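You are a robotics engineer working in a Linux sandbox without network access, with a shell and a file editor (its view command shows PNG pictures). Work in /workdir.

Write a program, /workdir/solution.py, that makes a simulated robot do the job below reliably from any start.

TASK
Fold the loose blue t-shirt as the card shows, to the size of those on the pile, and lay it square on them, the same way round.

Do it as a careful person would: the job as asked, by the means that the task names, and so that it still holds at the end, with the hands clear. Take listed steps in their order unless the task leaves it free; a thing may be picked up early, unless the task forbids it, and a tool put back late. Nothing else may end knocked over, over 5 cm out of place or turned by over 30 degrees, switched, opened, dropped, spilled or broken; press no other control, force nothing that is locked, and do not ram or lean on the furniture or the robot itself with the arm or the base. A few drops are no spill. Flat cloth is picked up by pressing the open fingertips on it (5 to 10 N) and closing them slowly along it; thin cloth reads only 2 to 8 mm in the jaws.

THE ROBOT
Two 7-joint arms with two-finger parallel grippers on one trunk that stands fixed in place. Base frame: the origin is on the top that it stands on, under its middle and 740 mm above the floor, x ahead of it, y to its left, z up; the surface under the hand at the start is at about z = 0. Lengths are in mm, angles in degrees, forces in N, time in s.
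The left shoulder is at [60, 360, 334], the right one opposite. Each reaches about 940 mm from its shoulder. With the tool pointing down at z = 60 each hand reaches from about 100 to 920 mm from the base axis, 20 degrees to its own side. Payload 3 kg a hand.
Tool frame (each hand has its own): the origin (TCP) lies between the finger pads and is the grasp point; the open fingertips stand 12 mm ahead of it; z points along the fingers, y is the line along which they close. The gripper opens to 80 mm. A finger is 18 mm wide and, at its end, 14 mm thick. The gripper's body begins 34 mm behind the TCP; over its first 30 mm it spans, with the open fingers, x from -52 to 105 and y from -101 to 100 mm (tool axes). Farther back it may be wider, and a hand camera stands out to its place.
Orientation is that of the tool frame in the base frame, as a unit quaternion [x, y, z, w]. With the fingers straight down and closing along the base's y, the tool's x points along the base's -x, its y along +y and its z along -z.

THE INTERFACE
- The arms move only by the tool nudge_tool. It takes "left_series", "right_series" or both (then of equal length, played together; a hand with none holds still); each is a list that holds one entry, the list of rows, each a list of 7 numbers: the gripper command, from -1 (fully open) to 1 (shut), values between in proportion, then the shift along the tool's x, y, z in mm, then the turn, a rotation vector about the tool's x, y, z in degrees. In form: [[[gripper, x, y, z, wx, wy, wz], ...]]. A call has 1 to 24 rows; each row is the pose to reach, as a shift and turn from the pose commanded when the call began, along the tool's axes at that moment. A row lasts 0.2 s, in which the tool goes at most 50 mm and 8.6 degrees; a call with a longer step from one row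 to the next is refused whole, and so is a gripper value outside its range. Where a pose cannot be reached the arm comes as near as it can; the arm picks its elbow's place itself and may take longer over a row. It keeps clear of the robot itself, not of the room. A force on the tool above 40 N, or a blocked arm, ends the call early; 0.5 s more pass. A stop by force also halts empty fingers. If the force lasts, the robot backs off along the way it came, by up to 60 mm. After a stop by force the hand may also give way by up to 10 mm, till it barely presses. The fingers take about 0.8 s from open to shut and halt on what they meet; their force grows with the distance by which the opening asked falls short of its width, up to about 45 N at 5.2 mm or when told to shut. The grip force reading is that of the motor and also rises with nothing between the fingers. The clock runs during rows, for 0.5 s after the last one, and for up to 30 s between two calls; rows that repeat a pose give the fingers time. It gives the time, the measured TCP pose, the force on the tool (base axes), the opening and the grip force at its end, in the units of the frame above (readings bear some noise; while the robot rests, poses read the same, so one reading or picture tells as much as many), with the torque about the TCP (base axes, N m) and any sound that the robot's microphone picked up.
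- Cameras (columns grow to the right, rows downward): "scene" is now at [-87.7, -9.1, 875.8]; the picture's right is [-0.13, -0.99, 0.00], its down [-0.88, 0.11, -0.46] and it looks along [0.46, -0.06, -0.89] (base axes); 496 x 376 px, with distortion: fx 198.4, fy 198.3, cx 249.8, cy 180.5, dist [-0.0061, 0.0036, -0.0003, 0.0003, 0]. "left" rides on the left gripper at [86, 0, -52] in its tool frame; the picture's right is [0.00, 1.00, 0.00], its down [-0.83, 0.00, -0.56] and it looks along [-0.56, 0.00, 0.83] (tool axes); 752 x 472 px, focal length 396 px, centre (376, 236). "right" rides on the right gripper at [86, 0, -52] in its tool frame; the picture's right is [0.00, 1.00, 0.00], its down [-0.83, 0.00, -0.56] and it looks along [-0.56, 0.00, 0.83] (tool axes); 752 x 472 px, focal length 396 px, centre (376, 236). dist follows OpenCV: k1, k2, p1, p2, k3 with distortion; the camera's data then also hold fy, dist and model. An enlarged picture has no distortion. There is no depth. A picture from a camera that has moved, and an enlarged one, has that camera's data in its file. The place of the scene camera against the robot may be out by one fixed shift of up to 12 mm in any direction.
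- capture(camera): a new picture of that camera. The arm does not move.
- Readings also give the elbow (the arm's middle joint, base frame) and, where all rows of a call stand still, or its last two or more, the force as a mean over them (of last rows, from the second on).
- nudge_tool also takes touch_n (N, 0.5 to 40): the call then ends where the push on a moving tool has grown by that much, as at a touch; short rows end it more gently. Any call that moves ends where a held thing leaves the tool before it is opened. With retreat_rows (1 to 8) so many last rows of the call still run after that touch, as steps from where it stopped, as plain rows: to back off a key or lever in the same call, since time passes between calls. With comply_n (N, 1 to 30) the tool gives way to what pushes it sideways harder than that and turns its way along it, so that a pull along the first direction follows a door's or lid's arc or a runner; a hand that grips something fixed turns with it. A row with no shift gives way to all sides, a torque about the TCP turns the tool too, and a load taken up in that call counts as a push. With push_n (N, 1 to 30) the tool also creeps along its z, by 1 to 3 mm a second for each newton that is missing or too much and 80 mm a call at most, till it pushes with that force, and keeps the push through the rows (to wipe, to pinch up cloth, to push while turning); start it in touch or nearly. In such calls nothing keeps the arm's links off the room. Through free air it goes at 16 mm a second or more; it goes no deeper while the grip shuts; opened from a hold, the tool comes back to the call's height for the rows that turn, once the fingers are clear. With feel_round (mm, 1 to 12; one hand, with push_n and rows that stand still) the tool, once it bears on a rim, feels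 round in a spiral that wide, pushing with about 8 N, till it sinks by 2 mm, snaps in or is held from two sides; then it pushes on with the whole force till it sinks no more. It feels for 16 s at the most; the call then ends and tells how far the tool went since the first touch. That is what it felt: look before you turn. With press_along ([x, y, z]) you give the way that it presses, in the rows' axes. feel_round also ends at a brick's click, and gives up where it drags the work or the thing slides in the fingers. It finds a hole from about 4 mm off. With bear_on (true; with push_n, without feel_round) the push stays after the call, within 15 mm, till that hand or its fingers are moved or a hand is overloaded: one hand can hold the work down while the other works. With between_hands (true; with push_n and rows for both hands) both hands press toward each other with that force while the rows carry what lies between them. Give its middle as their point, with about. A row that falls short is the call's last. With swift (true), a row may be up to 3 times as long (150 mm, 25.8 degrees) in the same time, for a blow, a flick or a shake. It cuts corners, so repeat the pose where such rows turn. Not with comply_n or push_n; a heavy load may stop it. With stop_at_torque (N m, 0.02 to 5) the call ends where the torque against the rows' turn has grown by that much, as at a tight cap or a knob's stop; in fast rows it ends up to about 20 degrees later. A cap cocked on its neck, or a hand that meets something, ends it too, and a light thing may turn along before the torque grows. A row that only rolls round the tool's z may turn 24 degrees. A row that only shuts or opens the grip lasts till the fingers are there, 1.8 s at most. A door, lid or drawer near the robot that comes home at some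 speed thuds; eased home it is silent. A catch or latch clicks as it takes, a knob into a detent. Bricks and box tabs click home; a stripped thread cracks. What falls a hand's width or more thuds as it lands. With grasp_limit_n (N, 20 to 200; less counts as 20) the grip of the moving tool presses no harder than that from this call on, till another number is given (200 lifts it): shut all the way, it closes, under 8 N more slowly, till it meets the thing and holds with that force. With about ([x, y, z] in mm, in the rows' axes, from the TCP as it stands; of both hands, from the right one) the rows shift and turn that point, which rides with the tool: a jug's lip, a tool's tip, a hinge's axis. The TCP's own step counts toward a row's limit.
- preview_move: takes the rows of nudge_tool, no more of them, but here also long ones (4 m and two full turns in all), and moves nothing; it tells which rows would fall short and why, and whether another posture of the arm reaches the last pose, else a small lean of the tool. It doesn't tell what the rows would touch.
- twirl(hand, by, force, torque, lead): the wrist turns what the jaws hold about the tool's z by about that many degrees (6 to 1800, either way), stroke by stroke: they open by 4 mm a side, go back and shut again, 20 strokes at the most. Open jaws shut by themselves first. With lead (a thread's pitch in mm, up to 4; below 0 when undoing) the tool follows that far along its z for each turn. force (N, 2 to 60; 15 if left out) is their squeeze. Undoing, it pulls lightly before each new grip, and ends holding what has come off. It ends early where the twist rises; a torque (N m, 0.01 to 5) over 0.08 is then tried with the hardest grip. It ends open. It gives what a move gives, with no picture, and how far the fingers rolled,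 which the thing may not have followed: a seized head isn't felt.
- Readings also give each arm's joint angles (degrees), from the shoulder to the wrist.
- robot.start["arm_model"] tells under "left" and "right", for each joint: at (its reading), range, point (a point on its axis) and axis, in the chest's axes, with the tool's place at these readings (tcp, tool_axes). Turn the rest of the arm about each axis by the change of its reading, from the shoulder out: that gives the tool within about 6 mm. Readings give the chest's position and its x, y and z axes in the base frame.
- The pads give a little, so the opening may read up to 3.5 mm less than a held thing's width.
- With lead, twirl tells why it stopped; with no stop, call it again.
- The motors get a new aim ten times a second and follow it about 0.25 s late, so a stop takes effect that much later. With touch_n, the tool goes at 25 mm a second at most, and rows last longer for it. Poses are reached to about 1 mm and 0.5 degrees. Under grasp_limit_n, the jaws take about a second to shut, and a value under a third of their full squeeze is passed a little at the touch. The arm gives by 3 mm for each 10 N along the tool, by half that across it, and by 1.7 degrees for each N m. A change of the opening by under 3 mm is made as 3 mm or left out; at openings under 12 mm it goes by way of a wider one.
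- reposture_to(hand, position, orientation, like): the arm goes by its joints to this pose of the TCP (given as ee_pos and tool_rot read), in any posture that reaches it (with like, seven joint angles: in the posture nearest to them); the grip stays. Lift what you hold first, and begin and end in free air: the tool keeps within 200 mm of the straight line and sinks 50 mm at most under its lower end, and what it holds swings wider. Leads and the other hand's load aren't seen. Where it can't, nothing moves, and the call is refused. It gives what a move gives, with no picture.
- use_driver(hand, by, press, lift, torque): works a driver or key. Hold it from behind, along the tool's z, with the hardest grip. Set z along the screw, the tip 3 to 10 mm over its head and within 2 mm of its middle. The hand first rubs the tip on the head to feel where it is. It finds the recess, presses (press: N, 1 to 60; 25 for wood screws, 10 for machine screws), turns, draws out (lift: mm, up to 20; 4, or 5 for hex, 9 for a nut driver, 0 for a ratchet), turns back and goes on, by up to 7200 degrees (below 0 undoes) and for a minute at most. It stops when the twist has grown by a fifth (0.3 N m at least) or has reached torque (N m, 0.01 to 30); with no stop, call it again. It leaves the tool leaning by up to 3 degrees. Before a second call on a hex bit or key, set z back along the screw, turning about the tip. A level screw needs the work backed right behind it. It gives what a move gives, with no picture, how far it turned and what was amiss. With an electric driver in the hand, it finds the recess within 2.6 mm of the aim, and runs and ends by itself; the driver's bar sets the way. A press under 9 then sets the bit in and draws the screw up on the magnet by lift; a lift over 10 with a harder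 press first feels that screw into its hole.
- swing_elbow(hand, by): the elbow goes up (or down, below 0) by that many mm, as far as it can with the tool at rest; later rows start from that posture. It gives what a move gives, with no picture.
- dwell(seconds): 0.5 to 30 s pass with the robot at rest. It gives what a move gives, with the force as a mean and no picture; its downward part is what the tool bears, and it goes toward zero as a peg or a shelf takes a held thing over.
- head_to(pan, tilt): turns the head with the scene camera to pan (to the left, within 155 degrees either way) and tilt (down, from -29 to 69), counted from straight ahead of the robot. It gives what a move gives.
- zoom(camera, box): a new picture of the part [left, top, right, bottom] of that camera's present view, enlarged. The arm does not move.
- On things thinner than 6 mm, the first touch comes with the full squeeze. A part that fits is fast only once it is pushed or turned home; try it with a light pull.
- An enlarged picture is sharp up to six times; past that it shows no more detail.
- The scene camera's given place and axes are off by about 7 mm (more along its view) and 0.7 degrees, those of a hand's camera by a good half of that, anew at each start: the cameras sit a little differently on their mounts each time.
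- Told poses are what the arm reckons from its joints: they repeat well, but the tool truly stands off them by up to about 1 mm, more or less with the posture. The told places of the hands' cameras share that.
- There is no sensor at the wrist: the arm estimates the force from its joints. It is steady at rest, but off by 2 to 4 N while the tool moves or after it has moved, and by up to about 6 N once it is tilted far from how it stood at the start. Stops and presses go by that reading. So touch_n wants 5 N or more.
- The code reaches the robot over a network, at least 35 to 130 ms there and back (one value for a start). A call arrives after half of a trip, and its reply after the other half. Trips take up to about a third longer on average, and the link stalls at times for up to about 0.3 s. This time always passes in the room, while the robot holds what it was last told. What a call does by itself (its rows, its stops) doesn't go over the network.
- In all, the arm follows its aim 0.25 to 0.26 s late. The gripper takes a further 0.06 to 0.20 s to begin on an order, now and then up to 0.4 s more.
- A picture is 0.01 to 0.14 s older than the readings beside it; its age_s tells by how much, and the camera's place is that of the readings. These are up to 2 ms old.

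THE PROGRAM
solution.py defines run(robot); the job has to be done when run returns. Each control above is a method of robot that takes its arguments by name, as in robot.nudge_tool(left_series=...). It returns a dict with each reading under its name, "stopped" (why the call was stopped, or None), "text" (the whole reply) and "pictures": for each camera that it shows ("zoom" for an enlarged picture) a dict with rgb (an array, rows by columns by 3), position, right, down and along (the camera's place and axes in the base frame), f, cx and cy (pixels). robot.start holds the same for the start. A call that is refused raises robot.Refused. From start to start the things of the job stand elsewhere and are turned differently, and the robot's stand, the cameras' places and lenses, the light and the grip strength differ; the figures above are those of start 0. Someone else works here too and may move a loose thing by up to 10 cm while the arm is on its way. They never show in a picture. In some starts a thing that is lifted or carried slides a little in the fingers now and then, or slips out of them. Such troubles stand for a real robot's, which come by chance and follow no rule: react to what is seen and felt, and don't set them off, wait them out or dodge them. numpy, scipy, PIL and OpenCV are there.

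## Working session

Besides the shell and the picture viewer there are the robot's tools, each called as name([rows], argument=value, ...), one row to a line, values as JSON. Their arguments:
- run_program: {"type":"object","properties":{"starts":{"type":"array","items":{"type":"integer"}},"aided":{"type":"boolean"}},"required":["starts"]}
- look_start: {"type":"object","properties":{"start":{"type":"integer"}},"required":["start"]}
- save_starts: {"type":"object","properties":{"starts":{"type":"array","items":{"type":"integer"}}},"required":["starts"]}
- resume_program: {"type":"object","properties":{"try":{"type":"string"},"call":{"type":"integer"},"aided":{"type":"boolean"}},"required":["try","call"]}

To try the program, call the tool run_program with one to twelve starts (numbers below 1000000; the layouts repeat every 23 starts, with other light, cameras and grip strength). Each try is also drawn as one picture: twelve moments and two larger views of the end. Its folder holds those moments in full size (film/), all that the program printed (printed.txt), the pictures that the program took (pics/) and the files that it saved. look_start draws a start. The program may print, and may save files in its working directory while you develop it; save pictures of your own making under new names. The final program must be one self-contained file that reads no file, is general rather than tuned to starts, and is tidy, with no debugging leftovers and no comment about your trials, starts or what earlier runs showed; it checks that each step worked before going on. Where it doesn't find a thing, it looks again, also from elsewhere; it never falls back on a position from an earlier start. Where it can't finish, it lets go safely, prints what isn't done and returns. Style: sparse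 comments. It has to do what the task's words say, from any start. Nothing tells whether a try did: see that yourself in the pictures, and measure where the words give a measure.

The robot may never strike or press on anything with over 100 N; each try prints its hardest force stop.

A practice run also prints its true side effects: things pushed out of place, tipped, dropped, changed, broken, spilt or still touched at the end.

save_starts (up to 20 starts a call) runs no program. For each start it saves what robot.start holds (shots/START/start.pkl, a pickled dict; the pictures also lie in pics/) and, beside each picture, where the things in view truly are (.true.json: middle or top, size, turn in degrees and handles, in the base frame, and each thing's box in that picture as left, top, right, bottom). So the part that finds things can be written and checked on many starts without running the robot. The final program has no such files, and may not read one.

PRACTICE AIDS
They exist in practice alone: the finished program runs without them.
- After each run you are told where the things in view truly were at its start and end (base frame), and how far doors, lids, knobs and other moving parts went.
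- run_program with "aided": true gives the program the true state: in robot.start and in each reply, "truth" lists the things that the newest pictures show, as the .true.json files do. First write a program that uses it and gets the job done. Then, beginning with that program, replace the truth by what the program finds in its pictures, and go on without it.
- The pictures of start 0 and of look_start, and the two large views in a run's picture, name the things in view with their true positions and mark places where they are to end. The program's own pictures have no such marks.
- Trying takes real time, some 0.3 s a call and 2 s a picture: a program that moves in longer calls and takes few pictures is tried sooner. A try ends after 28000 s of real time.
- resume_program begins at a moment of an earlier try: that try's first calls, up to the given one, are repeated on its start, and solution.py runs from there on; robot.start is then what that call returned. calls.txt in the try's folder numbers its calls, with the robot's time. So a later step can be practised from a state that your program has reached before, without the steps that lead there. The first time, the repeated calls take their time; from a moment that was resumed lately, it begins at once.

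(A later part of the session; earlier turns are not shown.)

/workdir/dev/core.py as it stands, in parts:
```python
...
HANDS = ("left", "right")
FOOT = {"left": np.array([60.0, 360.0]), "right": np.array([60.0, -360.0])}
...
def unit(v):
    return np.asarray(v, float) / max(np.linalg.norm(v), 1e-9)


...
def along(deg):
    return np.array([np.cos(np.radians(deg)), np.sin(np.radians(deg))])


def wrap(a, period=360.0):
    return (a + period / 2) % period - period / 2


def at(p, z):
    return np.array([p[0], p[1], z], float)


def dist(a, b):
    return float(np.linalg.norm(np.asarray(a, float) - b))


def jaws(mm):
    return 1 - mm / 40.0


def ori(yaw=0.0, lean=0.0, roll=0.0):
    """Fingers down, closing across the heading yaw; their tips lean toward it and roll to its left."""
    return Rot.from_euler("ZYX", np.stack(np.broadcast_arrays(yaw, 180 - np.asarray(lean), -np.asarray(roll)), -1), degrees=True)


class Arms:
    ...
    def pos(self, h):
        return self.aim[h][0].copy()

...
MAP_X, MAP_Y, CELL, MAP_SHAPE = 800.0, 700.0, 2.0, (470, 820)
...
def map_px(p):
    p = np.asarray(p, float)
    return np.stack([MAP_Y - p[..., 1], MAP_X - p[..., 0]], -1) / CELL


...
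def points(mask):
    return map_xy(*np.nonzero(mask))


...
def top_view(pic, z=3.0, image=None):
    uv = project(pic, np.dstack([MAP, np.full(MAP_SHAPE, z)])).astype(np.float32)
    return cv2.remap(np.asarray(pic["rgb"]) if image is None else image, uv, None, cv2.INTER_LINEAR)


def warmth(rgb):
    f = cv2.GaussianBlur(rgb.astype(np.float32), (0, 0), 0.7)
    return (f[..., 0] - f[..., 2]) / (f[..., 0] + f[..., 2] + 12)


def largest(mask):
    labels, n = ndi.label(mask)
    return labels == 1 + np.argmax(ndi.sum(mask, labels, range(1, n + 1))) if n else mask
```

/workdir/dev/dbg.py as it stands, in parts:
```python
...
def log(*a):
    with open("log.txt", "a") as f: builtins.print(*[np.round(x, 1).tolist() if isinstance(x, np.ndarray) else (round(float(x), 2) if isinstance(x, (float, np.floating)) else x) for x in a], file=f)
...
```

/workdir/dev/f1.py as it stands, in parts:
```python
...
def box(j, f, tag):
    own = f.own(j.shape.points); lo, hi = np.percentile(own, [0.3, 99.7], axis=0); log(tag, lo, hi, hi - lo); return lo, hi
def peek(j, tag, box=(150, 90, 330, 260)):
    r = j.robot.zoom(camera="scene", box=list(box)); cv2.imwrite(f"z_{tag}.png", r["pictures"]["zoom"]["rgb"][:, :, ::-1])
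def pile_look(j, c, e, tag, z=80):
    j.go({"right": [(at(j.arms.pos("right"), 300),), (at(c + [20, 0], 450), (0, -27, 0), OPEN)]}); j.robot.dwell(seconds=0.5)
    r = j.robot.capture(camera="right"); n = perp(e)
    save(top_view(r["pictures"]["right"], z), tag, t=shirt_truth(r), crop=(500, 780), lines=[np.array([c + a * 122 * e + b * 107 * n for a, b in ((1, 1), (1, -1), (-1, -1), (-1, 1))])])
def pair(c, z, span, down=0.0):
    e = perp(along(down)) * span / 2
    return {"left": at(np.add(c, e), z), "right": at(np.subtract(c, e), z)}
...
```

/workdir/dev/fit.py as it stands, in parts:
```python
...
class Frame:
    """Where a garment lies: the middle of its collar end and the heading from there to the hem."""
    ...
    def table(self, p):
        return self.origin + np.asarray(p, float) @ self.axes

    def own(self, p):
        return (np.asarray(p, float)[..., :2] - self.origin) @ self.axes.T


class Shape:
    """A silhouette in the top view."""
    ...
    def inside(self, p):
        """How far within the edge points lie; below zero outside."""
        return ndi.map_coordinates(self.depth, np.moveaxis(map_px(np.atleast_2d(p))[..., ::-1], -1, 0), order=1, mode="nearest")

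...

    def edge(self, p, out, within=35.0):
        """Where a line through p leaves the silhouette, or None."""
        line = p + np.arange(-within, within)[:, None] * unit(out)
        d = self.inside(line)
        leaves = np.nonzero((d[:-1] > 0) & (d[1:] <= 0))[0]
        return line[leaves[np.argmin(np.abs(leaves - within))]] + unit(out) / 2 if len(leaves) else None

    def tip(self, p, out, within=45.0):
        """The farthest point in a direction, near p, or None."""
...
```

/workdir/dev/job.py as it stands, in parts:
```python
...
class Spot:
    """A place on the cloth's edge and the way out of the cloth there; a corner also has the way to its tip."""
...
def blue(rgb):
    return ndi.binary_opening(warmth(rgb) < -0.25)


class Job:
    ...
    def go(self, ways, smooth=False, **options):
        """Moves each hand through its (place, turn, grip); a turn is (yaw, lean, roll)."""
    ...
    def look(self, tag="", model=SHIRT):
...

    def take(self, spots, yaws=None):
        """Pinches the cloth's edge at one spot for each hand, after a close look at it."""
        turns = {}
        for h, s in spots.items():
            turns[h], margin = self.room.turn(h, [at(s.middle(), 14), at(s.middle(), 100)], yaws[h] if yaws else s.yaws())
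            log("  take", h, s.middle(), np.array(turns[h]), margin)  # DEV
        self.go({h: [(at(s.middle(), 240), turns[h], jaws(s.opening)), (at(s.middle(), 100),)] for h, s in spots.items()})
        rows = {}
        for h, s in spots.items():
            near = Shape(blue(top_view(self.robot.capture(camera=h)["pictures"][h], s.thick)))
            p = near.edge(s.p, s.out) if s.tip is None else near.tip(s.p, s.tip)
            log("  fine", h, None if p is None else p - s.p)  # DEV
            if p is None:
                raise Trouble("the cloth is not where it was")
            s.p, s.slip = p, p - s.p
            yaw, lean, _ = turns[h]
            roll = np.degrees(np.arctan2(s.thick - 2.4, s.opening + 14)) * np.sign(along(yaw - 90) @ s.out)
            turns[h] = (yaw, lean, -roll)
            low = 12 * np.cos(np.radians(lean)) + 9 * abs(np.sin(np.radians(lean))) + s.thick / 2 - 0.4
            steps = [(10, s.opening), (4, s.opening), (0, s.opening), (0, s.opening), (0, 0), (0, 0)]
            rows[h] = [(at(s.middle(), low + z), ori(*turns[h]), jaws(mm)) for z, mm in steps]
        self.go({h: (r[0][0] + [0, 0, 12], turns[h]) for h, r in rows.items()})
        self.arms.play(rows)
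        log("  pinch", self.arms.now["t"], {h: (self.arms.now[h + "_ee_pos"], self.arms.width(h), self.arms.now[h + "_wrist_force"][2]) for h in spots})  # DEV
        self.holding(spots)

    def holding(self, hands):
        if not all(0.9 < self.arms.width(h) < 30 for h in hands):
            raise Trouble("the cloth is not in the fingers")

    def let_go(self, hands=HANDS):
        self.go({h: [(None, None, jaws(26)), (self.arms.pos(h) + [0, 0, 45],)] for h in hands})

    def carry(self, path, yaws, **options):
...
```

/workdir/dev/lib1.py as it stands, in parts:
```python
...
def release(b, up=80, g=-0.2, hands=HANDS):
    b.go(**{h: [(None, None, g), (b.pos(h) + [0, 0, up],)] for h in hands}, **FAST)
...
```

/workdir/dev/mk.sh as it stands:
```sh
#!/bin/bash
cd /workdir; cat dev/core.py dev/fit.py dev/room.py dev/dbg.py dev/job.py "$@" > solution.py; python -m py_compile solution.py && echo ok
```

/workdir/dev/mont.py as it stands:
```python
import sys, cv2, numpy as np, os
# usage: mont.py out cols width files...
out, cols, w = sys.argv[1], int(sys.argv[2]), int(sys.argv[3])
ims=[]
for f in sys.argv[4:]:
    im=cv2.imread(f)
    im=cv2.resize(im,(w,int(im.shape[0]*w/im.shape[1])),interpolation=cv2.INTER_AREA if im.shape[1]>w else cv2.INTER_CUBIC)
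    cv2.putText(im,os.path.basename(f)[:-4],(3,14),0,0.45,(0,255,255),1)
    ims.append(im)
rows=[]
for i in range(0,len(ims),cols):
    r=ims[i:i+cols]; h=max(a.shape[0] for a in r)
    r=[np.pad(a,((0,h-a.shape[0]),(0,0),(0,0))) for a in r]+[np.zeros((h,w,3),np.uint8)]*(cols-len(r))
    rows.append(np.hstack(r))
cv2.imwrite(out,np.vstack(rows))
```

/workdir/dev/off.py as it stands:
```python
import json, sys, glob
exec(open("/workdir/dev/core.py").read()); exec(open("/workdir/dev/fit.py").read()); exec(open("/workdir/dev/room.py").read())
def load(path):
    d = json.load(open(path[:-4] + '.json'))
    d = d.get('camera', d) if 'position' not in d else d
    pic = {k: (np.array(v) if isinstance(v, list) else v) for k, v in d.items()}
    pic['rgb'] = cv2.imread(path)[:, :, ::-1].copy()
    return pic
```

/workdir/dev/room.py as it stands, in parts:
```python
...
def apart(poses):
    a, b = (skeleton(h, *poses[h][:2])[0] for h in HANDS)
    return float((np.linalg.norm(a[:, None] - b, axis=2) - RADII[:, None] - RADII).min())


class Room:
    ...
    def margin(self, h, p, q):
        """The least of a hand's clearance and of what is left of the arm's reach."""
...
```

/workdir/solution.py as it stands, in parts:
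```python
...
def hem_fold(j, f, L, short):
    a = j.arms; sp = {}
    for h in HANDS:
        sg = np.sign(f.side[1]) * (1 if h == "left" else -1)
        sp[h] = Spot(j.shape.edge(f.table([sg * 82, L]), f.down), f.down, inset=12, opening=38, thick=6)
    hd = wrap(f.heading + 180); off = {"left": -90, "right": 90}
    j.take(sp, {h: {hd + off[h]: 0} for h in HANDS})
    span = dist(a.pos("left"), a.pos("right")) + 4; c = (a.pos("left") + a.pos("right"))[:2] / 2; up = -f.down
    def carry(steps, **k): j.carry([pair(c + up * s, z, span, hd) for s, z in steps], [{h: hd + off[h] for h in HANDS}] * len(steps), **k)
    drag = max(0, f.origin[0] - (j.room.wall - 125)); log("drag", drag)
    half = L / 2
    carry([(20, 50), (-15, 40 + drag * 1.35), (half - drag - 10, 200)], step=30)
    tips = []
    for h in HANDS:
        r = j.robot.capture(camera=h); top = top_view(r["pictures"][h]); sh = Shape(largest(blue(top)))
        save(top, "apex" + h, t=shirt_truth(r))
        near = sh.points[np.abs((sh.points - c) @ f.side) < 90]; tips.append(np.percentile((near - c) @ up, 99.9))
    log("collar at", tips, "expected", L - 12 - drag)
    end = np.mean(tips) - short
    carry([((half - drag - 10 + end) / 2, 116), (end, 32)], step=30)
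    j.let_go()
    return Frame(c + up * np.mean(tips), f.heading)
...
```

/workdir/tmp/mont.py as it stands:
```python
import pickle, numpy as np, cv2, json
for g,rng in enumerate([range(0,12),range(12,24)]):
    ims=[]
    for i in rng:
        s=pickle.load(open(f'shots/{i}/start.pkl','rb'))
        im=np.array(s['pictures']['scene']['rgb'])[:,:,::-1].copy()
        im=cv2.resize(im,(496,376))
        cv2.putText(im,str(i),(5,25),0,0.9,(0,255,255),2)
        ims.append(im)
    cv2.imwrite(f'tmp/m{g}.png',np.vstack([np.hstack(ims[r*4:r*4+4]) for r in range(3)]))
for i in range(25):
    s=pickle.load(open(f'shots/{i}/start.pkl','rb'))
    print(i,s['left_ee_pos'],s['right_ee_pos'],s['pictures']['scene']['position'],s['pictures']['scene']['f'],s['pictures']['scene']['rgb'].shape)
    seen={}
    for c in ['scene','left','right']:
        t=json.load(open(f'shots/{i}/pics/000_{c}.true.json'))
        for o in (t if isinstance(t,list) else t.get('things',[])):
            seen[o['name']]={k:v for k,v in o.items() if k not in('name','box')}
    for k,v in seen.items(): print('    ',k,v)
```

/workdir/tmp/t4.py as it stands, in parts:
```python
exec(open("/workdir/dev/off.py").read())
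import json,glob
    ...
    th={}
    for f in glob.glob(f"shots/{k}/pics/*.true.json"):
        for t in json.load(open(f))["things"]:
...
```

resume_program(try="022_start1", call=88, aided=true)

```text
start 1: the program ran to its end; ended at 233 s after 28 calls; force stops 3, the hardest at 42 N; side effects: none; picture: runs/027_start1/film.png
truly, at the start (base frame, mm): blue t-shirt middle [180.0, -105.0, 26.0], its own corners (two of the hem, then the upper outer ends) [[121.0, -112.0, 6.0], [159.0, -74.0, 2.0], [181.0, -140.0, 1.0], [219.0, 36.0, 7.0]], the middle of its top edge [229.0, -79.0, 2.0], 20% lying open; folding card middle [557.0, -654.0, 133.0], turned -104.0 degrees; folded blue t-shirt middle [181.0, -579.0, 52.0], turned -71.0 degrees
truly, at the end (base frame, mm): blue t-shirt middle [429.0, -14.0, 7.0], its own corners (two of the hem, then the upper outer ends) [[170.0, -57.0, 18.0], [188.0, 26.0, 17.0], [555.0, -44.0, 16.0], [538.0, -2.0, 28.0]], the middle of its top edge [648.0, -25.0, 2.0], 54% lying open
```

```bash
cd /workdir; R=runs/027_start1; cat $R/log.txt; rm tmp/m.png; python dev/mont.py tmp/m.png 3 500 $R/t_*left.png $R/t_*right.png
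```

```text
209.2 STOP stopped in row 11 (right hand): the force on the tool passed its limit at 40 N (the readings are from after the stop); t
A {'left': ((12, 38, 6, 0), [217.4, 65.3, 18.0], 4.6, 3.6), 'right': ((8, 40, 6, 1), [235.5, -97.6, 18.6], 3.0, 0.7)}
218.8 STOP stopped in row 11 (left hand): the force on the tool passed its limit at 40 N (the readings are from after the stop); th
B {'left': ((12, 40, 10, 0.5), [218.1, 65.2, 18.0], 2.7, 4.6), 'right': ((18, 48, 6, 0), [229.9, -96.5, 17.8], 3.8, 2.9)}
228.7 STOP stopped in row 11 (right hand): the force on the tool passed its limit at 42 N (the readings are from after the stop); t
C {'left': ((4, 36, 8, 1), [207.8, 65.1, 18.4], 2.7, 4.2), 'right': ((12, 38, 12, 0), [203.4, -96.2, 19.4], 2.7, 3.5)}
```

View /workdir/tmp/m.png

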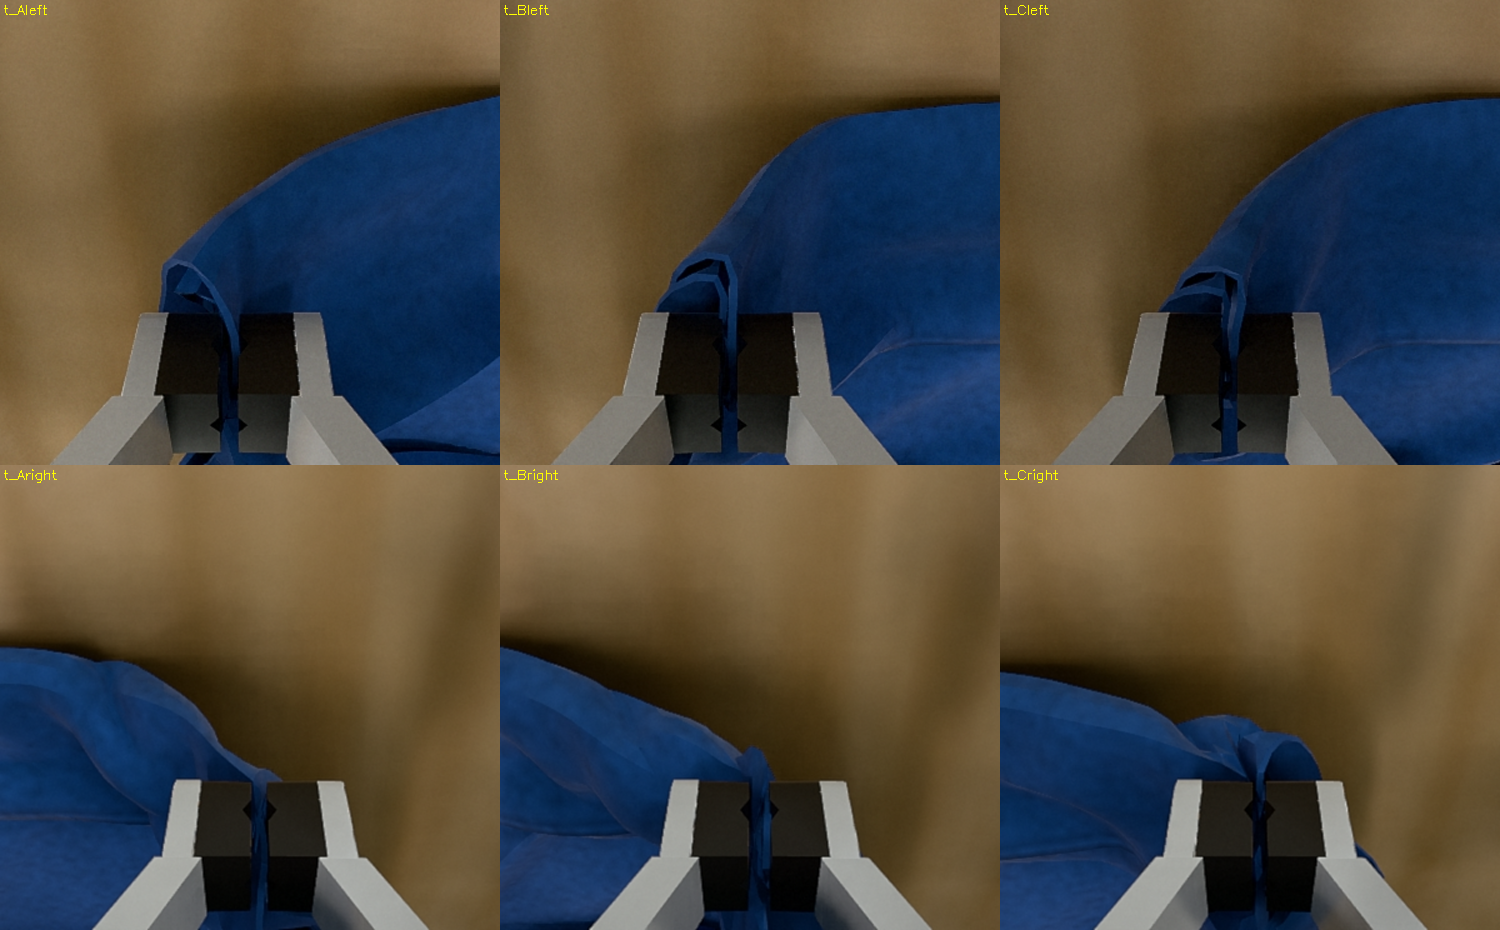

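```bash
cd /workdir
python - <<'E'
s=open('/workdir/dev/job.py').read()
s=s.replace('''            near = Shape(blue(top_view(self.robot.capture(camera=h)["pictures"][h], s.thick)))
            p = near.edge(s.p, s.out) if s.tip is None else near.tip(s.p, s.tip)
            log("  fine", h, None if p is None else p - s.p)  # DEV
''','''            top = top_view(self.robot.capture(camera=h)["pictures"][h], s.thick)
            near = Shape(blue(top))
            shift = self.shape.shift(near.mask, warmth(top) > 0.12, s.p)
            p = near.edge(s.p + shift, s.out) if s.tip is None else near.tip(s.p + shift, s.tip, 30)
            log("  fine", h, shift, None if p is None else p - s.p)  # DEV
''')
s=s.replace('''    def let_go(self, hands=HANDS):
        self.go({h: [(None, None, jaws(26)), (self.arms.pos(h) + [0, 0, 45],)] for h in hands})
''','''    def let_go(self, hands=HANDS, comb=(0, 0)):
        self.go({h: [(None, None, jaws(26)), (self.arms.pos(h) + at(comb, 2),), (self.arms.pos(h) + at(comb, 45),)] for h in hands})
''')
s=s.replace("def take(self, spots, yaws=None):","def take(self, spots, yaws=None, leans=None):").replace('''            log("  take", h''','''            if leans: turns[h] = (turns[h][0], leans, 0)
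            log("  take", h''')
s=s.replace("            roll = np.degrees(np.arctan2(s.thick - 2.4, s.opening + 14)) * np.sign(along(yaw - 90) @ s.out)\n            turns[h] = (yaw, lean, -roll)\n","")
s=s.replace("+ s.thick / 2 - 0.4","+ s.thick - 1.6")
open('/workdir/dev/job.py','w').write(s)
s=open('/workdir/dev/fit.py').read()
s=s.replace('''    def edge(self, p''','''    def shift(self, cloth, table, p, reach=60, size=75):
        """How far the silhouette has to be moved to agree with a closer look round p."""
        c, r = np.round(map_px(p)).astype(int)
        pad = reach + size
        seen = np.pad(cloth.astype(np.float32) - table, pad)[r + reach:r + pad + size + 1, c + reach:c + pad + size + 1]
        known = np.pad(np.tanh(self.depth / 4).astype(np.float32), pad, constant_values=-1)[r:r + 2 * pad + 1, c:c + 2 * pad + 1]
        moves = (np.moveaxis(np.indices((2 * reach + 1,) * 2), 0, -1) - reach) * CELL
        score = cv2.matchTemplate(known, seen, cv2.TM_CCORR) - 4 * np.linalg.norm(moves, axis=-1)
        return moves[np.unravel_index(score.argmax(), score.shape)]

    def edge(self, p''')
open('/workdir/dev/fit.py','w').write(s)
E
cat > dev/f2.py <<'E'
def both(j, steps, span, off, lean, **k):
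    """steps: (centre, z, heading, twist)"""
    ways = {h: [(pair(c, z, span, d)[h], (d + sg * (off + tw), lean, 0)) for c, z, d, tw in steps] for h, sg in zip(HANDS, (-1, 1))}
    for i in range(len(steps)):
        P = {h: (ways[h][i][0], ori(*ways[h][i][1])) for h in HANDS}; m = [round(j.room.margin(h, *P[h])[0]) for h in HANDS] + [round(apart(P))]
        if min(m) < 8: log("  tight", i, m)
    j.go(ways, **k); j.holding(HANDS)
def corners(j, f, u, half, thick, inset, opening=38):
    sp = {}
    for h in HANDS:
        sg = np.sign(f.side[1]) * (1 if h == "left" else -1); out = unit(np.array([sg, 1]) @ f.axes)
        sp[h] = Spot(j.shape.tip(f.table([sg * half, u]), out), out, out, inset=inset, opening=opening, thick=thick)
    return sp
def hem_fold(j, f, L, short):
    a = j.arms; sp = corners(j, f, L, 102, 5, 19, 40)
    hd = wrap(f.heading + 180)
    j.take(sp, {"left": {hd - 135: 0}, "right": {hd + 135: 0}}, 24)
    span = dist(a.pos("left"), a.pos("right")); log("span", span); span += 14; c = (a.pos("left") + a.pos("right"))[:2] / 2; up = -f.down
    def carry(steps, **k): both(j, [(c + up * s, z, hd, tw) for s, z, tw in steps], span, 135, 24, **k)
    drag = max(0, f.origin[0] + 12 - (j.room.wall - 100)); log("drag", drag)
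    half = L / 2
    carry([(20, 50, -10), (-5, 50 + drag * 1.5, -30), (half - drag - 10, 200, -45)], step=30)
    tips = []
    for h in HANDS:
        r = j.robot.capture(camera=h); top = top_view(r["pictures"][h]); sh = Shape(largest(blue(top)))
        near = sh.points[np.abs((sh.points - c) @ f.side) < 90]; tips.append(np.percentile((near - c) @ up, 99.9))
    log("collar at", tips, "expected", L - 12 - drag)
    end = np.mean(tips) - short
    carry([((half - drag - 10 + end) / 2 + 8, 116, -70), (end, 28, -90)], step=30)
    j.let_go(comb=up * 22)
    return Frame(c + up * np.mean(tips), f.heading)
def flip(j, f, apex):
    a = j.arms; lo, hi = box(j, f, "package"); mid = (lo[0] + hi[0]) / 2; sp = {}
    for h in HANDS:
        sg = np.sign(f.side[1]) * (1 if h == "left" else -1)
        sp[h] = Spot(j.shape.edge(f.table([mid + sg * 84, hi[1]]), f.down), f.down, inset=12, opening=44, thick=8)
    hd = wrap(f.heading + 180)
    j.take(sp, {"left": {hd - 90: 0}, "right": {hd + 90: 0}}, 12)
    span = dist(a.pos("left"), a.pos("right")) + 2; c = (a.pos("left") + a.pos("right"))[:2] / 2; D = hi[1] - lo[1] + apex
    def carry(steps, **k): both(j, [(c, z, d, 0) for c, z, d in steps], span, 90, 12, **k)
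    carry([(c + f.down * 10, 60, hd), ((330, 60), 100, -15), ((270, 100), 150, -10)])
    steps = [((270, 110), D - 30, 0), ((300, 110), D, 0), ((345, 110), D - 10, 0), ((420, 110), 150, 0), ((480, 110), 80, 0)]
    carry(steps); peek(j, "laid")
    steps = [(np.array([350, 50]) + 60 * along(90 - t) + 130 * along(-t), 70, -t) for t in range(15, 91, 15)] + [((410, -130), 26, -90)]
    carry(steps, step=35)
    j.let_go()
E
cat > dev/e21.py <<'E'
def run(robot):
    j = Job(robot); a = j.arms; j.turns["left"] = (0, -27, 0); j.look("a", None)
    f = hem_fold(j, Frame((675.3, -18.5), 178.73), 478, 48); j.look("hem", None)
    flip(j, f, -8); j.look("flipped", None); box(j, Frame((410, 110), -90), "package")
    j.go({"left": ([330, -10, 300], (0, -20, 0))}); robot.capture(camera="left")
E
dev/mk.sh dev/f1.py dev/f2.py dev/e21.py
```

```text
ok
```

resume_program(try="022_start1", call=88, aided=true)

```text
start 1: the program crashed; ended at 240 s after 23 calls; force stops 0; side effects: crew shirt is still touched; picture: runs/028_start1/film.png
truly, at the start (base frame, mm): blue t-shirt middle [180.0, -105.0, 26.0], its own corners (two of the hem, then the upper outer ends) [[121.0, -112.0, 6.0], [159.0, -74.0, 2.0], [181.0, -140.0, 1.0], [219.0, 36.0, 7.0]], the middle of its top edge [229.0, -79.0, 2.0], 20% lying open; folding card middle [557.0, -654.0, 133.0], turned -104.0 degrees; folded blue t-shirt middle [181.0, -579.0, 52.0], turned -71.0 degrees
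truly, at the end (base frame, mm): blue t-shirt middle [357.0, 108.0, 96.0], its own corners (two of the hem, then the upper outer ends) [[382.0, -1.0, 2.0], [360.0, 200.0, 3.0], [378.0, 114.0, 27.0], [390.0, 101.0, 40.0]], the middle of its top edge [312.0, 114.0, 2.0], 15% lying open
Traceback (most recent call last):
  File "solution.py", line 581, in run
    flip(j, f, -8); j.look("flipped", None); box(j, Frame((410, 110), -90), "package")
    ~~~~^^^^^^^^^^
  File "solution.py", line 574, in flip
    carry(steps); peek(j, "laid")
    ~~~~~^^^^^^^
  File "solution.py", line 571, in carry
    def carry(steps, **k): both(j, [(c, z, d, 0) for c, z, d in steps], span, 90, 12, **k)
                           ~~~~^^^^^^^^^^^^^^^^^^^^^^^^^^^^^^^^^^^^^^^^^^^^^^^^^^^^^^^^^^^
  File "solution.py", line 538, in both
    j.go(ways, **k); j.holding(HANDS)
    ~~~~^^^^^^^^^^^
  File "solution.py", line 414, in go
    raise Trouble("a move fell short")
<run_path>.Trouble: a move fell short
```

```bash
cd /workdir; R=runs/028_start1; cat $R/log.txt; grep -A1 dwell $R/calls.txt | tail -5; rm tmp/m.png; python dev/mont.py tmp/m.png 3 510 $R/v0[2-5]*.png $(ls $R/z_*.png) $(ls $R/pics/*left.png | tail -3 | sed 2d)
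```

```text
   truth [[207, -58, 17], [220, 40, 19], [591, -38, 16], [572, 0, 28], [683, -16, 2]] open 0.54 top 29.0
  take left [213.8, 72.4] [-136.3, 24.0, 0.0] 17.34
  take right [210.9, -95.7] [133.7, 24.0, 0.0] 23.68
  fine left [18.0, 14.0] [13.6, 13.7]
  fine right [10.0, 8.0] [10.4, 9.6]
  pinch 212.9 {'left': ([225.4, 87.2, 19.3], 3.4, 2.4), 'right': ([220.3, -85.6, 19.5], 3.8, 4.8)}
span 172.27
drag 45.3
  tight 1 [-26, -30, 129]
collar at [np.float64(419.00678942485996), np.float64(414.76855289670664)] expected 420.7
   truth [[611, -79, 8], [612, 53, 10], [553, -37, 15], [535, 11, 21], [645, -14, 2]] open 0.3 top 39.0
package [-100.9, 1.6] [127.4, 250.5] [228.3, 248.9]
  take left [406.8, 66.8] [-91.3, 12.0, 0.0] 56.0
  take right [405.0, -101.2] [88.7, 12.0, 0.0] 56.0
  fine left [6.0, 12.0] [8.5, 11.9]
  fine right [6.0, 18.0] [5.5, 18.0]
  pinch 235.7 {'left': ([413.9, 79.6, 22.0], 6.1, 4.0), 'right': ([409.9, -83.7, 23.0], 6.8, 9.1)}
  tight 2 [-36, 77, 81]
  tight 0 [-46, 102, 81]
  tight 1 [-9, 125, 81]
240.2 SHORT left [355.3, 192.5, 219.5] aim [480.0, 192.0, 80.0] [-43.6, -75.7, 68.7, 160.8, 76.2, 88.5, -116.4] 
240.2 SHORT right [367.5, 27.9, 204.1] aim [480.0, 28.0, 80.0] [138.6, -41.1, -90.6, 139.7, -52.4, 42.8, -5.1] 
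90 202.9 s dwell
91 203.0 s capture
--
103 226.6 s dwell
104 226.7 s capture
ls: cannot access 'runs/028_start1/z_*.png': No such file or directory
```

View /workdir/tmp/m.png

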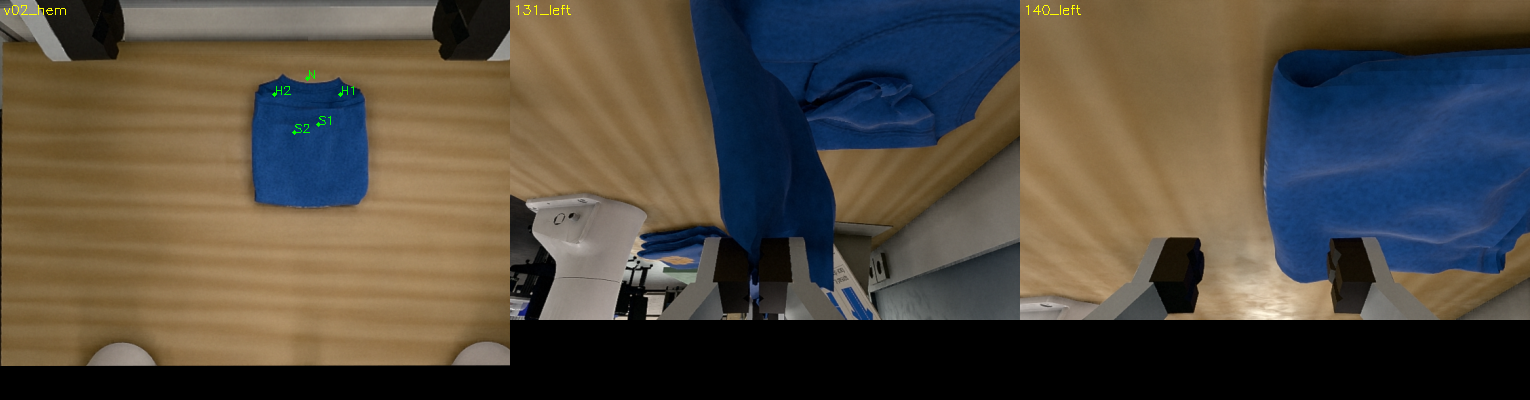

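```bash
cd /workdir
cat >> dev/f2.py <<'E'
def collar_fold(j, f, L, apex):
    a = j.arms; sp = {}
    for h in HANDS:
        sg = np.sign(f.side[1]) * (1 if h == "left" else -1); out = unit(np.array([sg, -1]) @ f.axes)
        sp[h] = Spot(j.shape.tip(f.table([sg * 102, 22]), unit(np.array([sg, -0.6]) @ f.axes), 30), out, np.array([sg, -0.6]) @ f.axes, inset=17, opening=40, thick=5)
        sp[h].middle = (lambda s: lambda: s.p - s.inset * s.out)(sp[h])
    hd = wrap(f.heading + 180)
    j.take(sp, {"left": {hd - 45: 0}, "right": {hd + 45: 0}}, 30)
    span = dist(a.pos("left"), a.pos("right")); log("span", span); span += 2; c = (a.pos("left") + a.pos("right"))[:2] / 2
    def carry(steps, **k): both(j, [(c + f.down * s, z, hd, tw) for s, z, tw in steps], span, 45, 26, **k)
    S = L - 2 * 34 - 12
    carry([(S / 4, 16 + apex / 2, 22), (S / 2, apex, 45)], step=45)
    for h in HANDS: j.robot.capture(camera=h)
    carry([(S * 0.75, 25 + apex / 2, 68), (S, 32, 90)], step=45)
    j.let_go(comb=f.down * 15)
E
cat > dev/e21.py <<'E'
def run(robot):
    j = Job(robot); a = j.arms; j.turns["left"] = (0, -27, 0); j.look("a", None)
    f = Frame((675.3, -18.5), 178.73)
    collar_fold(j, f, 478, 170); j.look("over", None); box(j, f, "package")
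    j.go({"left": ([330, -10, 300], (0, -20, 0))}); robot.capture(camera="left")
E
dev/mk.sh dev/f1.py dev/f2.py dev/e21.py
```

```text
ok
```

resume_program(try="022_start1", call=88, aided=true)

```text
start 1: the program ran to its end; ended at 235 s after 19 calls; force stops 0; side effects: none; picture: runs/029_start1/film.png
truly, at the start (base frame, mm): blue t-shirt middle [180.0, -105.0, 26.0], its own corners (two of the hem, then the upper outer ends) [[121.0, -112.0, 6.0], [159.0, -74.0, 2.0], [181.0, -140.0, 1.0], [219.0, 36.0, 7.0]], the middle of its top edge [229.0, -79.0, 2.0], 20% lying open; folding card middle [557.0, -654.0, 133.0], turned -104.0 degrees; folded blue t-shirt middle [181.0, -579.0, 52.0], turned -71.0 degrees
truly, at the end (base frame, mm): blue t-shirt middle [330.0, -3.0, 14.0], its own corners (two of the hem, then the upper outer ends) [[197.0, -46.0, 11.0], [208.0, 41.0, 17.0], [356.0, 53.0, 18.0], [354.0, -52.0, 9.0]], the middle of its top edge [227.0, -3.0, 6.0], 29% lying open
```

```bash
cd /workdir; R=runs/029_start1; cat $R/log.txt; grep -A1 dwell $R/calls.txt | tail -5; rm tmp/m.png; python dev/mont.py tmp/m.png 2 700 $(ls $R/pics/*left.png | tail -3 | sed 2d) $(ls $R/pics/*right.png | tail -1)  $R/v02*.png
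```

```text
   truth [[207, -58, 17], [220, 40, 19], [591, -38, 16], [572, 0, 28], [683, -16, 2]] open 0.54 top 29.0
  take left [656.4, 70.6] [-46.3, 30.0, 0.0] 14.77
  take right [644.9, -108.1] [43.7, 30.0, 0.0] 15.32
  fine left [-2.0, 12.0] [0.8, 10.8]
  fine right [4.0, 6.0] [4.3, 7.2]
  pinch 214.5 {'left': ([655.1, 81.8, 18.6], 4.2, 0.3), 'right': ([647.3, -99.1, 19.5], 4.2, 3.5)}
span 182.57
   truth [[197, -46, 11], [208, 41, 17], [356, 53, 18], [354, -52, 9], [227, -3, 6]] open 0.29 top 40.0
package [-110.8, 250.2] [112.9, 490.8] [223.6, 240.6]
90 202.9 s dwell
91 203.0 s capture
--
104 232.0 s dwell
105 232.1 s capture
```

View /workdir/tmp/m.png

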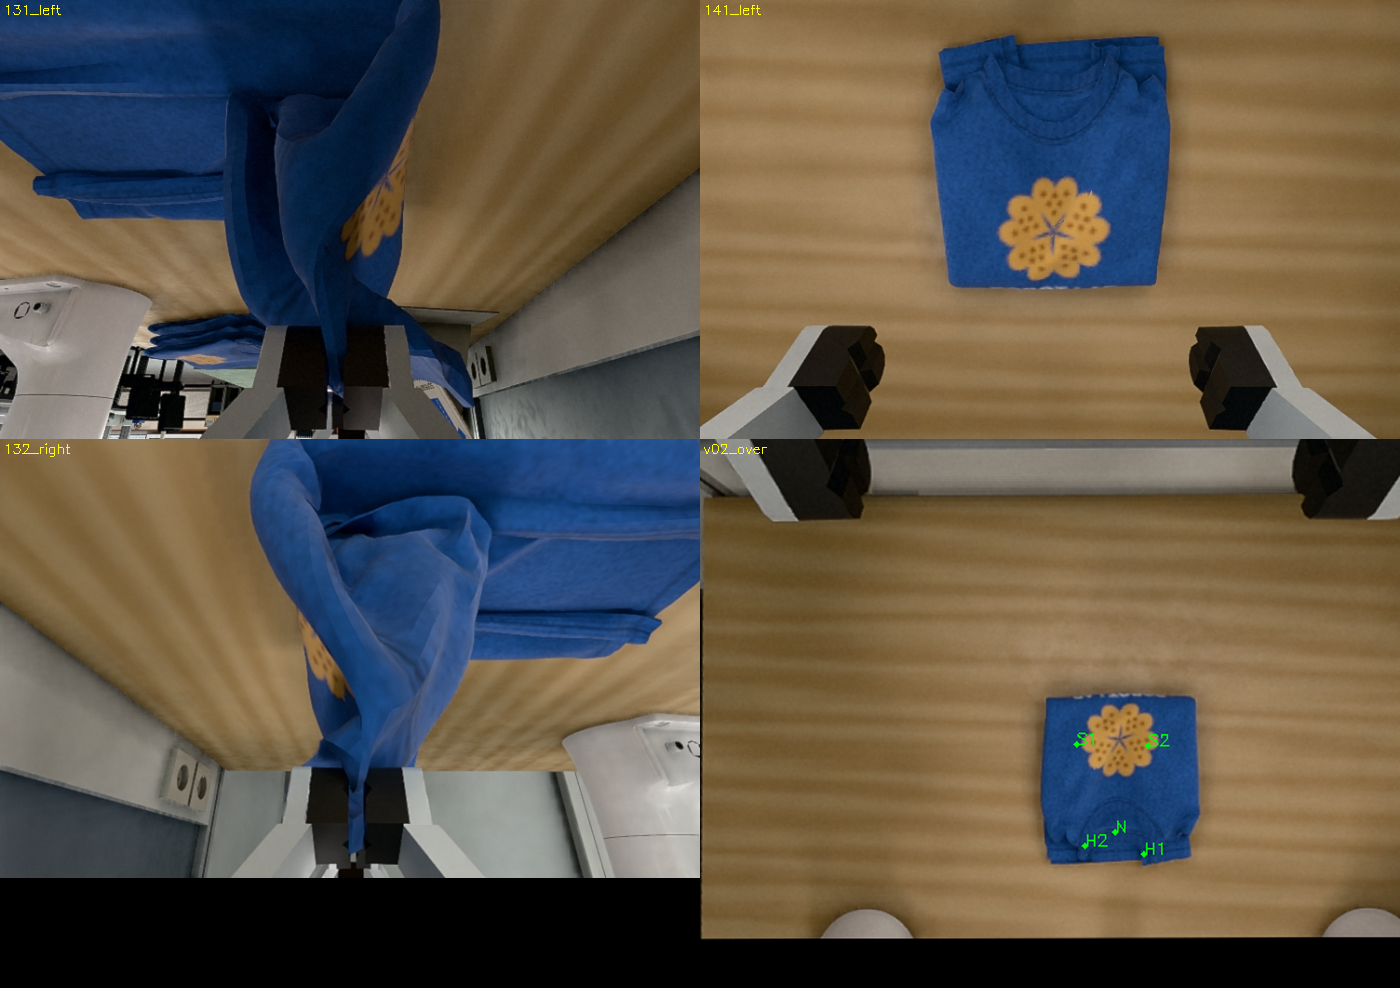

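```bash
cd /workdir
cat > dev/tow.py <<'E'


def box_gap(frame, half, p):
    """Distance of points from a rectangle round the frame's origin; below zero inside."""
    d = np.abs(frame.own(p)) - half
    return np.linalg.norm(np.maximum(d, 0), axis=-1) + np.minimum(d.max(-1), 0)


def tow_path(start, first, goal, last, card, wall, n=36):
    """Places and headings for the point that the towed shirt turns about, like a trailer's axle."""
    def course(x):
        turns = np.r_[first, x[:-1], last]
        steps = along((turns[1:] + turns[:-1]) / 2).T * x[-1] / n
        return start + np.vstack([(0, 0), np.cumsum(steps, 0)]), turns

    def cost(x):
        axle, turns = course(x)
        ahead = along(turns).T
        left = ahead @ [[0, 1], [-1, 0]]
        rim = np.concatenate([axle + a * ahead + b * left for a in (-55, 20, 95) for b in (-108, 108)])
        hand = axle + HITCH * ahead
        gaps = np.r_[np.linalg.norm(rim - FOOT["right"], axis=1) - 105, box_gap(card, CARD, rim) - 22,
                     np.linalg.norm(hand - FOOT["right"], axis=1) - 215, wall - 125 - hand[:, 0]]
        bend = np.diff(turns) / np.sqrt(x[-1] / n)
        return np.r_[bend * np.linspace(1, 1.6, n), 0.12 * np.minimum(gaps, 0), 3 * (axle[-1] - goal), np.sqrt(0.02 * x[-1])]

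    guess = np.r_[np.interp(np.linspace(0, 1, n + 1), [0, 0.25, 0.75, 1], [first, -100, -100, last])[1:-1], 1.25 * dist(start, goal)]
    return course(least_squares(cost, guess, x_scale=np.r_[np.ones(n - 1), 5], max_nfev=60).x)


HITCH = 115.0
CARD = np.array([210.0, 97.0])
E
cat > tmp/t5.py <<'E'
exec(open("/workdir/dev/off.py").read()); exec(open("/workdir/dev/tow.py").read())
import json,glob,time
ims=[]
for k in range(23):
    th={}
    for f in glob.glob(f"shots/{k}/pics/*.true.json"):
        for t in json.load(open(f))["things"]:
            key=t["name"]
            if key not in th or t["centre"][2]>th[key]["centre"][2]: th[key]=t
    if "folded blue t-shirt" not in th: continue
    im=np.full((300,330,3),255,np.uint8)
    P=lambda p:np.round(np.stack([(150-p[...,1])/3.3,(800-p[...,0])/3.3],-1)).astype(np.int32)
    t=th["folding card"]; card=Frame(t["centre"][:2],t["yaw"]+90)
    t=th["folded blue t-shirt"]; pile=Frame(t["centre"][:2],t["yaw"]+90)
    Q=np.array([(1,1),(1,-1),(-1,-1),(-1,1)])
    t0=time.time(); ax,tu=tow_path(np.array([270.,0]),0,pile.table([0,60]),pile.heading-180,card,670)
    for p,a in list(zip(ax,tu))[::3]: cv2.polylines(im,[P(Frame(p,a).table(Q*[104,85]+[0,25]))],True,(200,200,200),1)
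    cv2.polylines(im,[P(card.table(Q*CARD))],True,(0,0,255),1); cv2.polylines(im,[P(pile.table(Q*[107,122]))],True,(255,0,0),1)
    cv2.polylines(im,[P(ax)],False,(0,150,0),1); cv2.polylines(im,[P(ax+HITCH*along(tu).T)],False,(0,100,255),1)
    cv2.circle(im,tuple(P(FOOT["right"]).tolist()),int(85/3.3),(0,0,0),1)
    r=np.linalg.norm(ax[1]-ax[0])/np.radians(np.abs(np.diff(tu)))
    cv2.putText(im,f"{k} r{r[:18].min():.0f} r{r[18:].min():.0f} {time.time()-t0:.1f}s",(3,14),0,0.5,(0,0,0),1); cv2.rectangle(im,(0,0),(329,299),(150,150,150),1)
    ims.append(im)
cv2.imwrite("tmp/m.png",cv2.resize(np.vstack([np.hstack(ims[i:i+5]) for i in range(0,20,5)]),None,fx=.85,fy=.85,interpolation=cv2.INTER_AREA))
E
python tmp/t5.py
```

```text
(no output)
```

View /workdir/tmp/m.png

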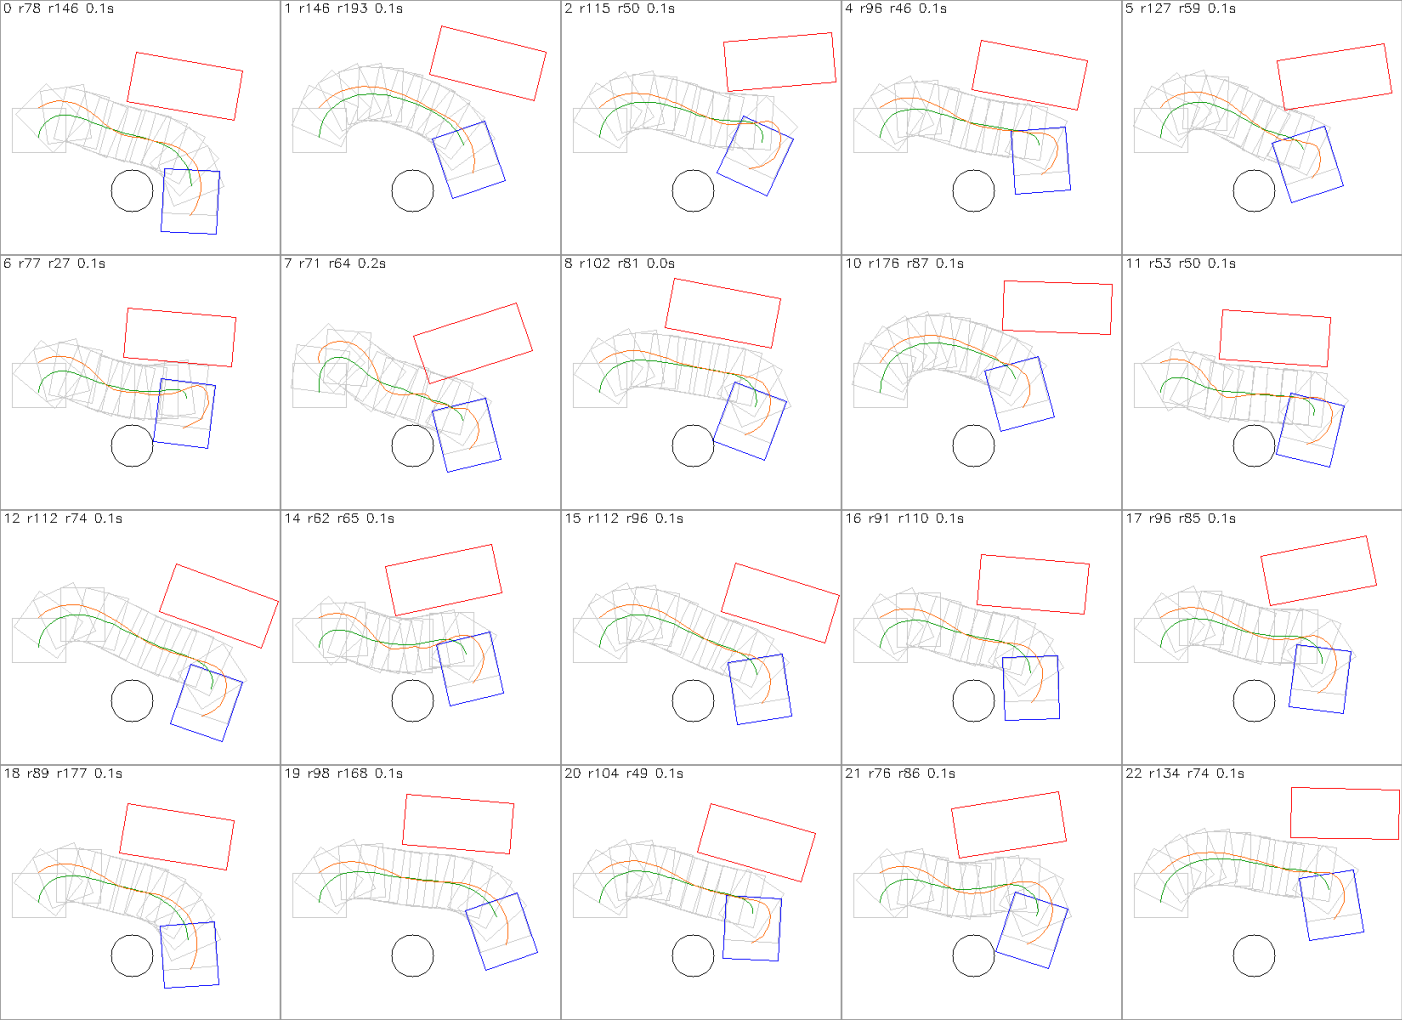

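```bash
cd /workdir; cat > dev/e23.py <<'E'
def tow(j, f, pile, top, card, H0=75, H1=80, lean0=-12):
    a = j.arms; lo, hi = box(j, f, "package")
    s = Spot(j.shape.edge(f.table([(lo[0] + hi[0]) / 2, hi[1]]), f.down), f.down, inset=12, opening=44, thick=5)
    j.go({"left": ([480, 400, 500], (0, 0, 0))})
    j.take({"right": s}, {"right": {f.heading + 90: 0}}, lean0)
    p = a.pos("right")[:2]
    axle, turns = tow_path(p - 140 * f.down, f.heading, pile.table([0, 60]), pile.heading - 180, card, j.room.wall)
    hand = axle + HITCH * along(turns).T
    z = np.interp(box_gap(pile, [107, 122], hand), [60, 170], [top + H1, H0])
    way = []
    for q, t, h in zip(hand, turns, z):
        r = dist(q, FOOT["right"]); way.append((at(q, h), (t + 90, min(lean0, np.interp(r, [215, 330], [-30, -12])), 0)))
    way[0] = (at(p - 8 * f.down, 45), way[0][1])
    way += [(at(pile.table([0, -85]), top + 50), way[-1][1]), (at(pile.table([0, -108]), top + 24), way[-1][1])]
    log("margins", [round(j.room.margin("right", q, ori(*t))[0]) for q, t in way][::3])
    for part in (way[:14], way[14:28], way[28:33], way[33:]):
        j.go({"right": part}, step=35); j.robot.capture(camera="right")
    j.let_go(["right"], comb=-pile.down * 10)
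def run(robot):
    j = Job(robot); a = j.arms; j.turns["left"] = (0, -20, 0); j.look("a", None)
    pile = Frame((181, -579), 19)
    tow(j, Frame((200, -10), -1), pile, 62, Frame((490, -654), -4))
    pile_look(j, pile.origin, pile.down, "pile")
E
dev/mk.sh dev/tow.py dev/f1.py dev/f2.py dev/e23.py
```

```text
ok
```

resume_program(try="029_start1", call=105, aided=true)

```text
start 1: the program ran to its end; ended at 265 s after 20 calls; force stops 0; side effects: none; picture: runs/030_start1/film.png
truly, at the start (base frame, mm): blue t-shirt middle [180.0, -105.0, 26.0], its own corners (two of the hem, then the upper outer ends) [[121.0, -112.0, 6.0], [159.0, -74.0, 2.0], [181.0, -140.0, 1.0], [219.0, 36.0, 7.0]], the middle of its top edge [229.0, -79.0, 2.0], 20% lying open; folding card middle [557.0, -654.0, 133.0], turned -104.0 degrees; folded blue t-shirt middle [181.0, -579.0, 52.0], turned -71.0 degrees
truly, at the end (base frame, mm): blue t-shirt middle [167.0, -580.0, 76.0], its own corners (two of the hem, then the upper outer ends) [[285.0, -501.0, 63.0], [300.0, -566.0, 72.0], [163.0, -633.0, 80.0], [138.0, -544.0, 71.0]], the middle of its top edge [253.0, -552.0, 70.0], 28% lying open; folded blue t-shirt middle [167.0, -584.0, 52.0], turned -79.0 degrees; folded blue t-shirt middle [191.0, -576.0, 31.0], turned -71.0 degrees; folded blue t-shirt middle [184.0, -570.0, 10.0], turned -73.0 degrees
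```

```bash
cd /workdir; R=runs/030_start1; cat $R/log.txt; rm tmp/m.png; python dev/mont.py tmp/m.png 3 520 $(ls $R/pics/*right.png | tail -5)  $R/v02*.png
```

```text
   truth [[197, -46, 11], [208, 41, 17], [356, 53, 18], [354, -52, 9], [227, -3, 6]] open 0.29 top 40.0
package [-111.9, -15.2] [112.1, 225.1] [224.0, 240.4]
  take right [413.6, -13.7] [89.0, -12.0, 0.0] 56.0
  fine right [12.0, 10.0] [9.5, 10.0]
  pinch 245.2 {'right': ([422.3, -3.6, 18.0], 4.6, 4.3)}
margins [82, 112, 112, 77, 20, -29, -42, -64, -62, -57, -53, -21, 36]
   truth [[285, -501, 63], [300, -566, 72], [163, -633, 80], [138, -544, 71], [253, -552, 70]] open 0.28 top 100.0
```

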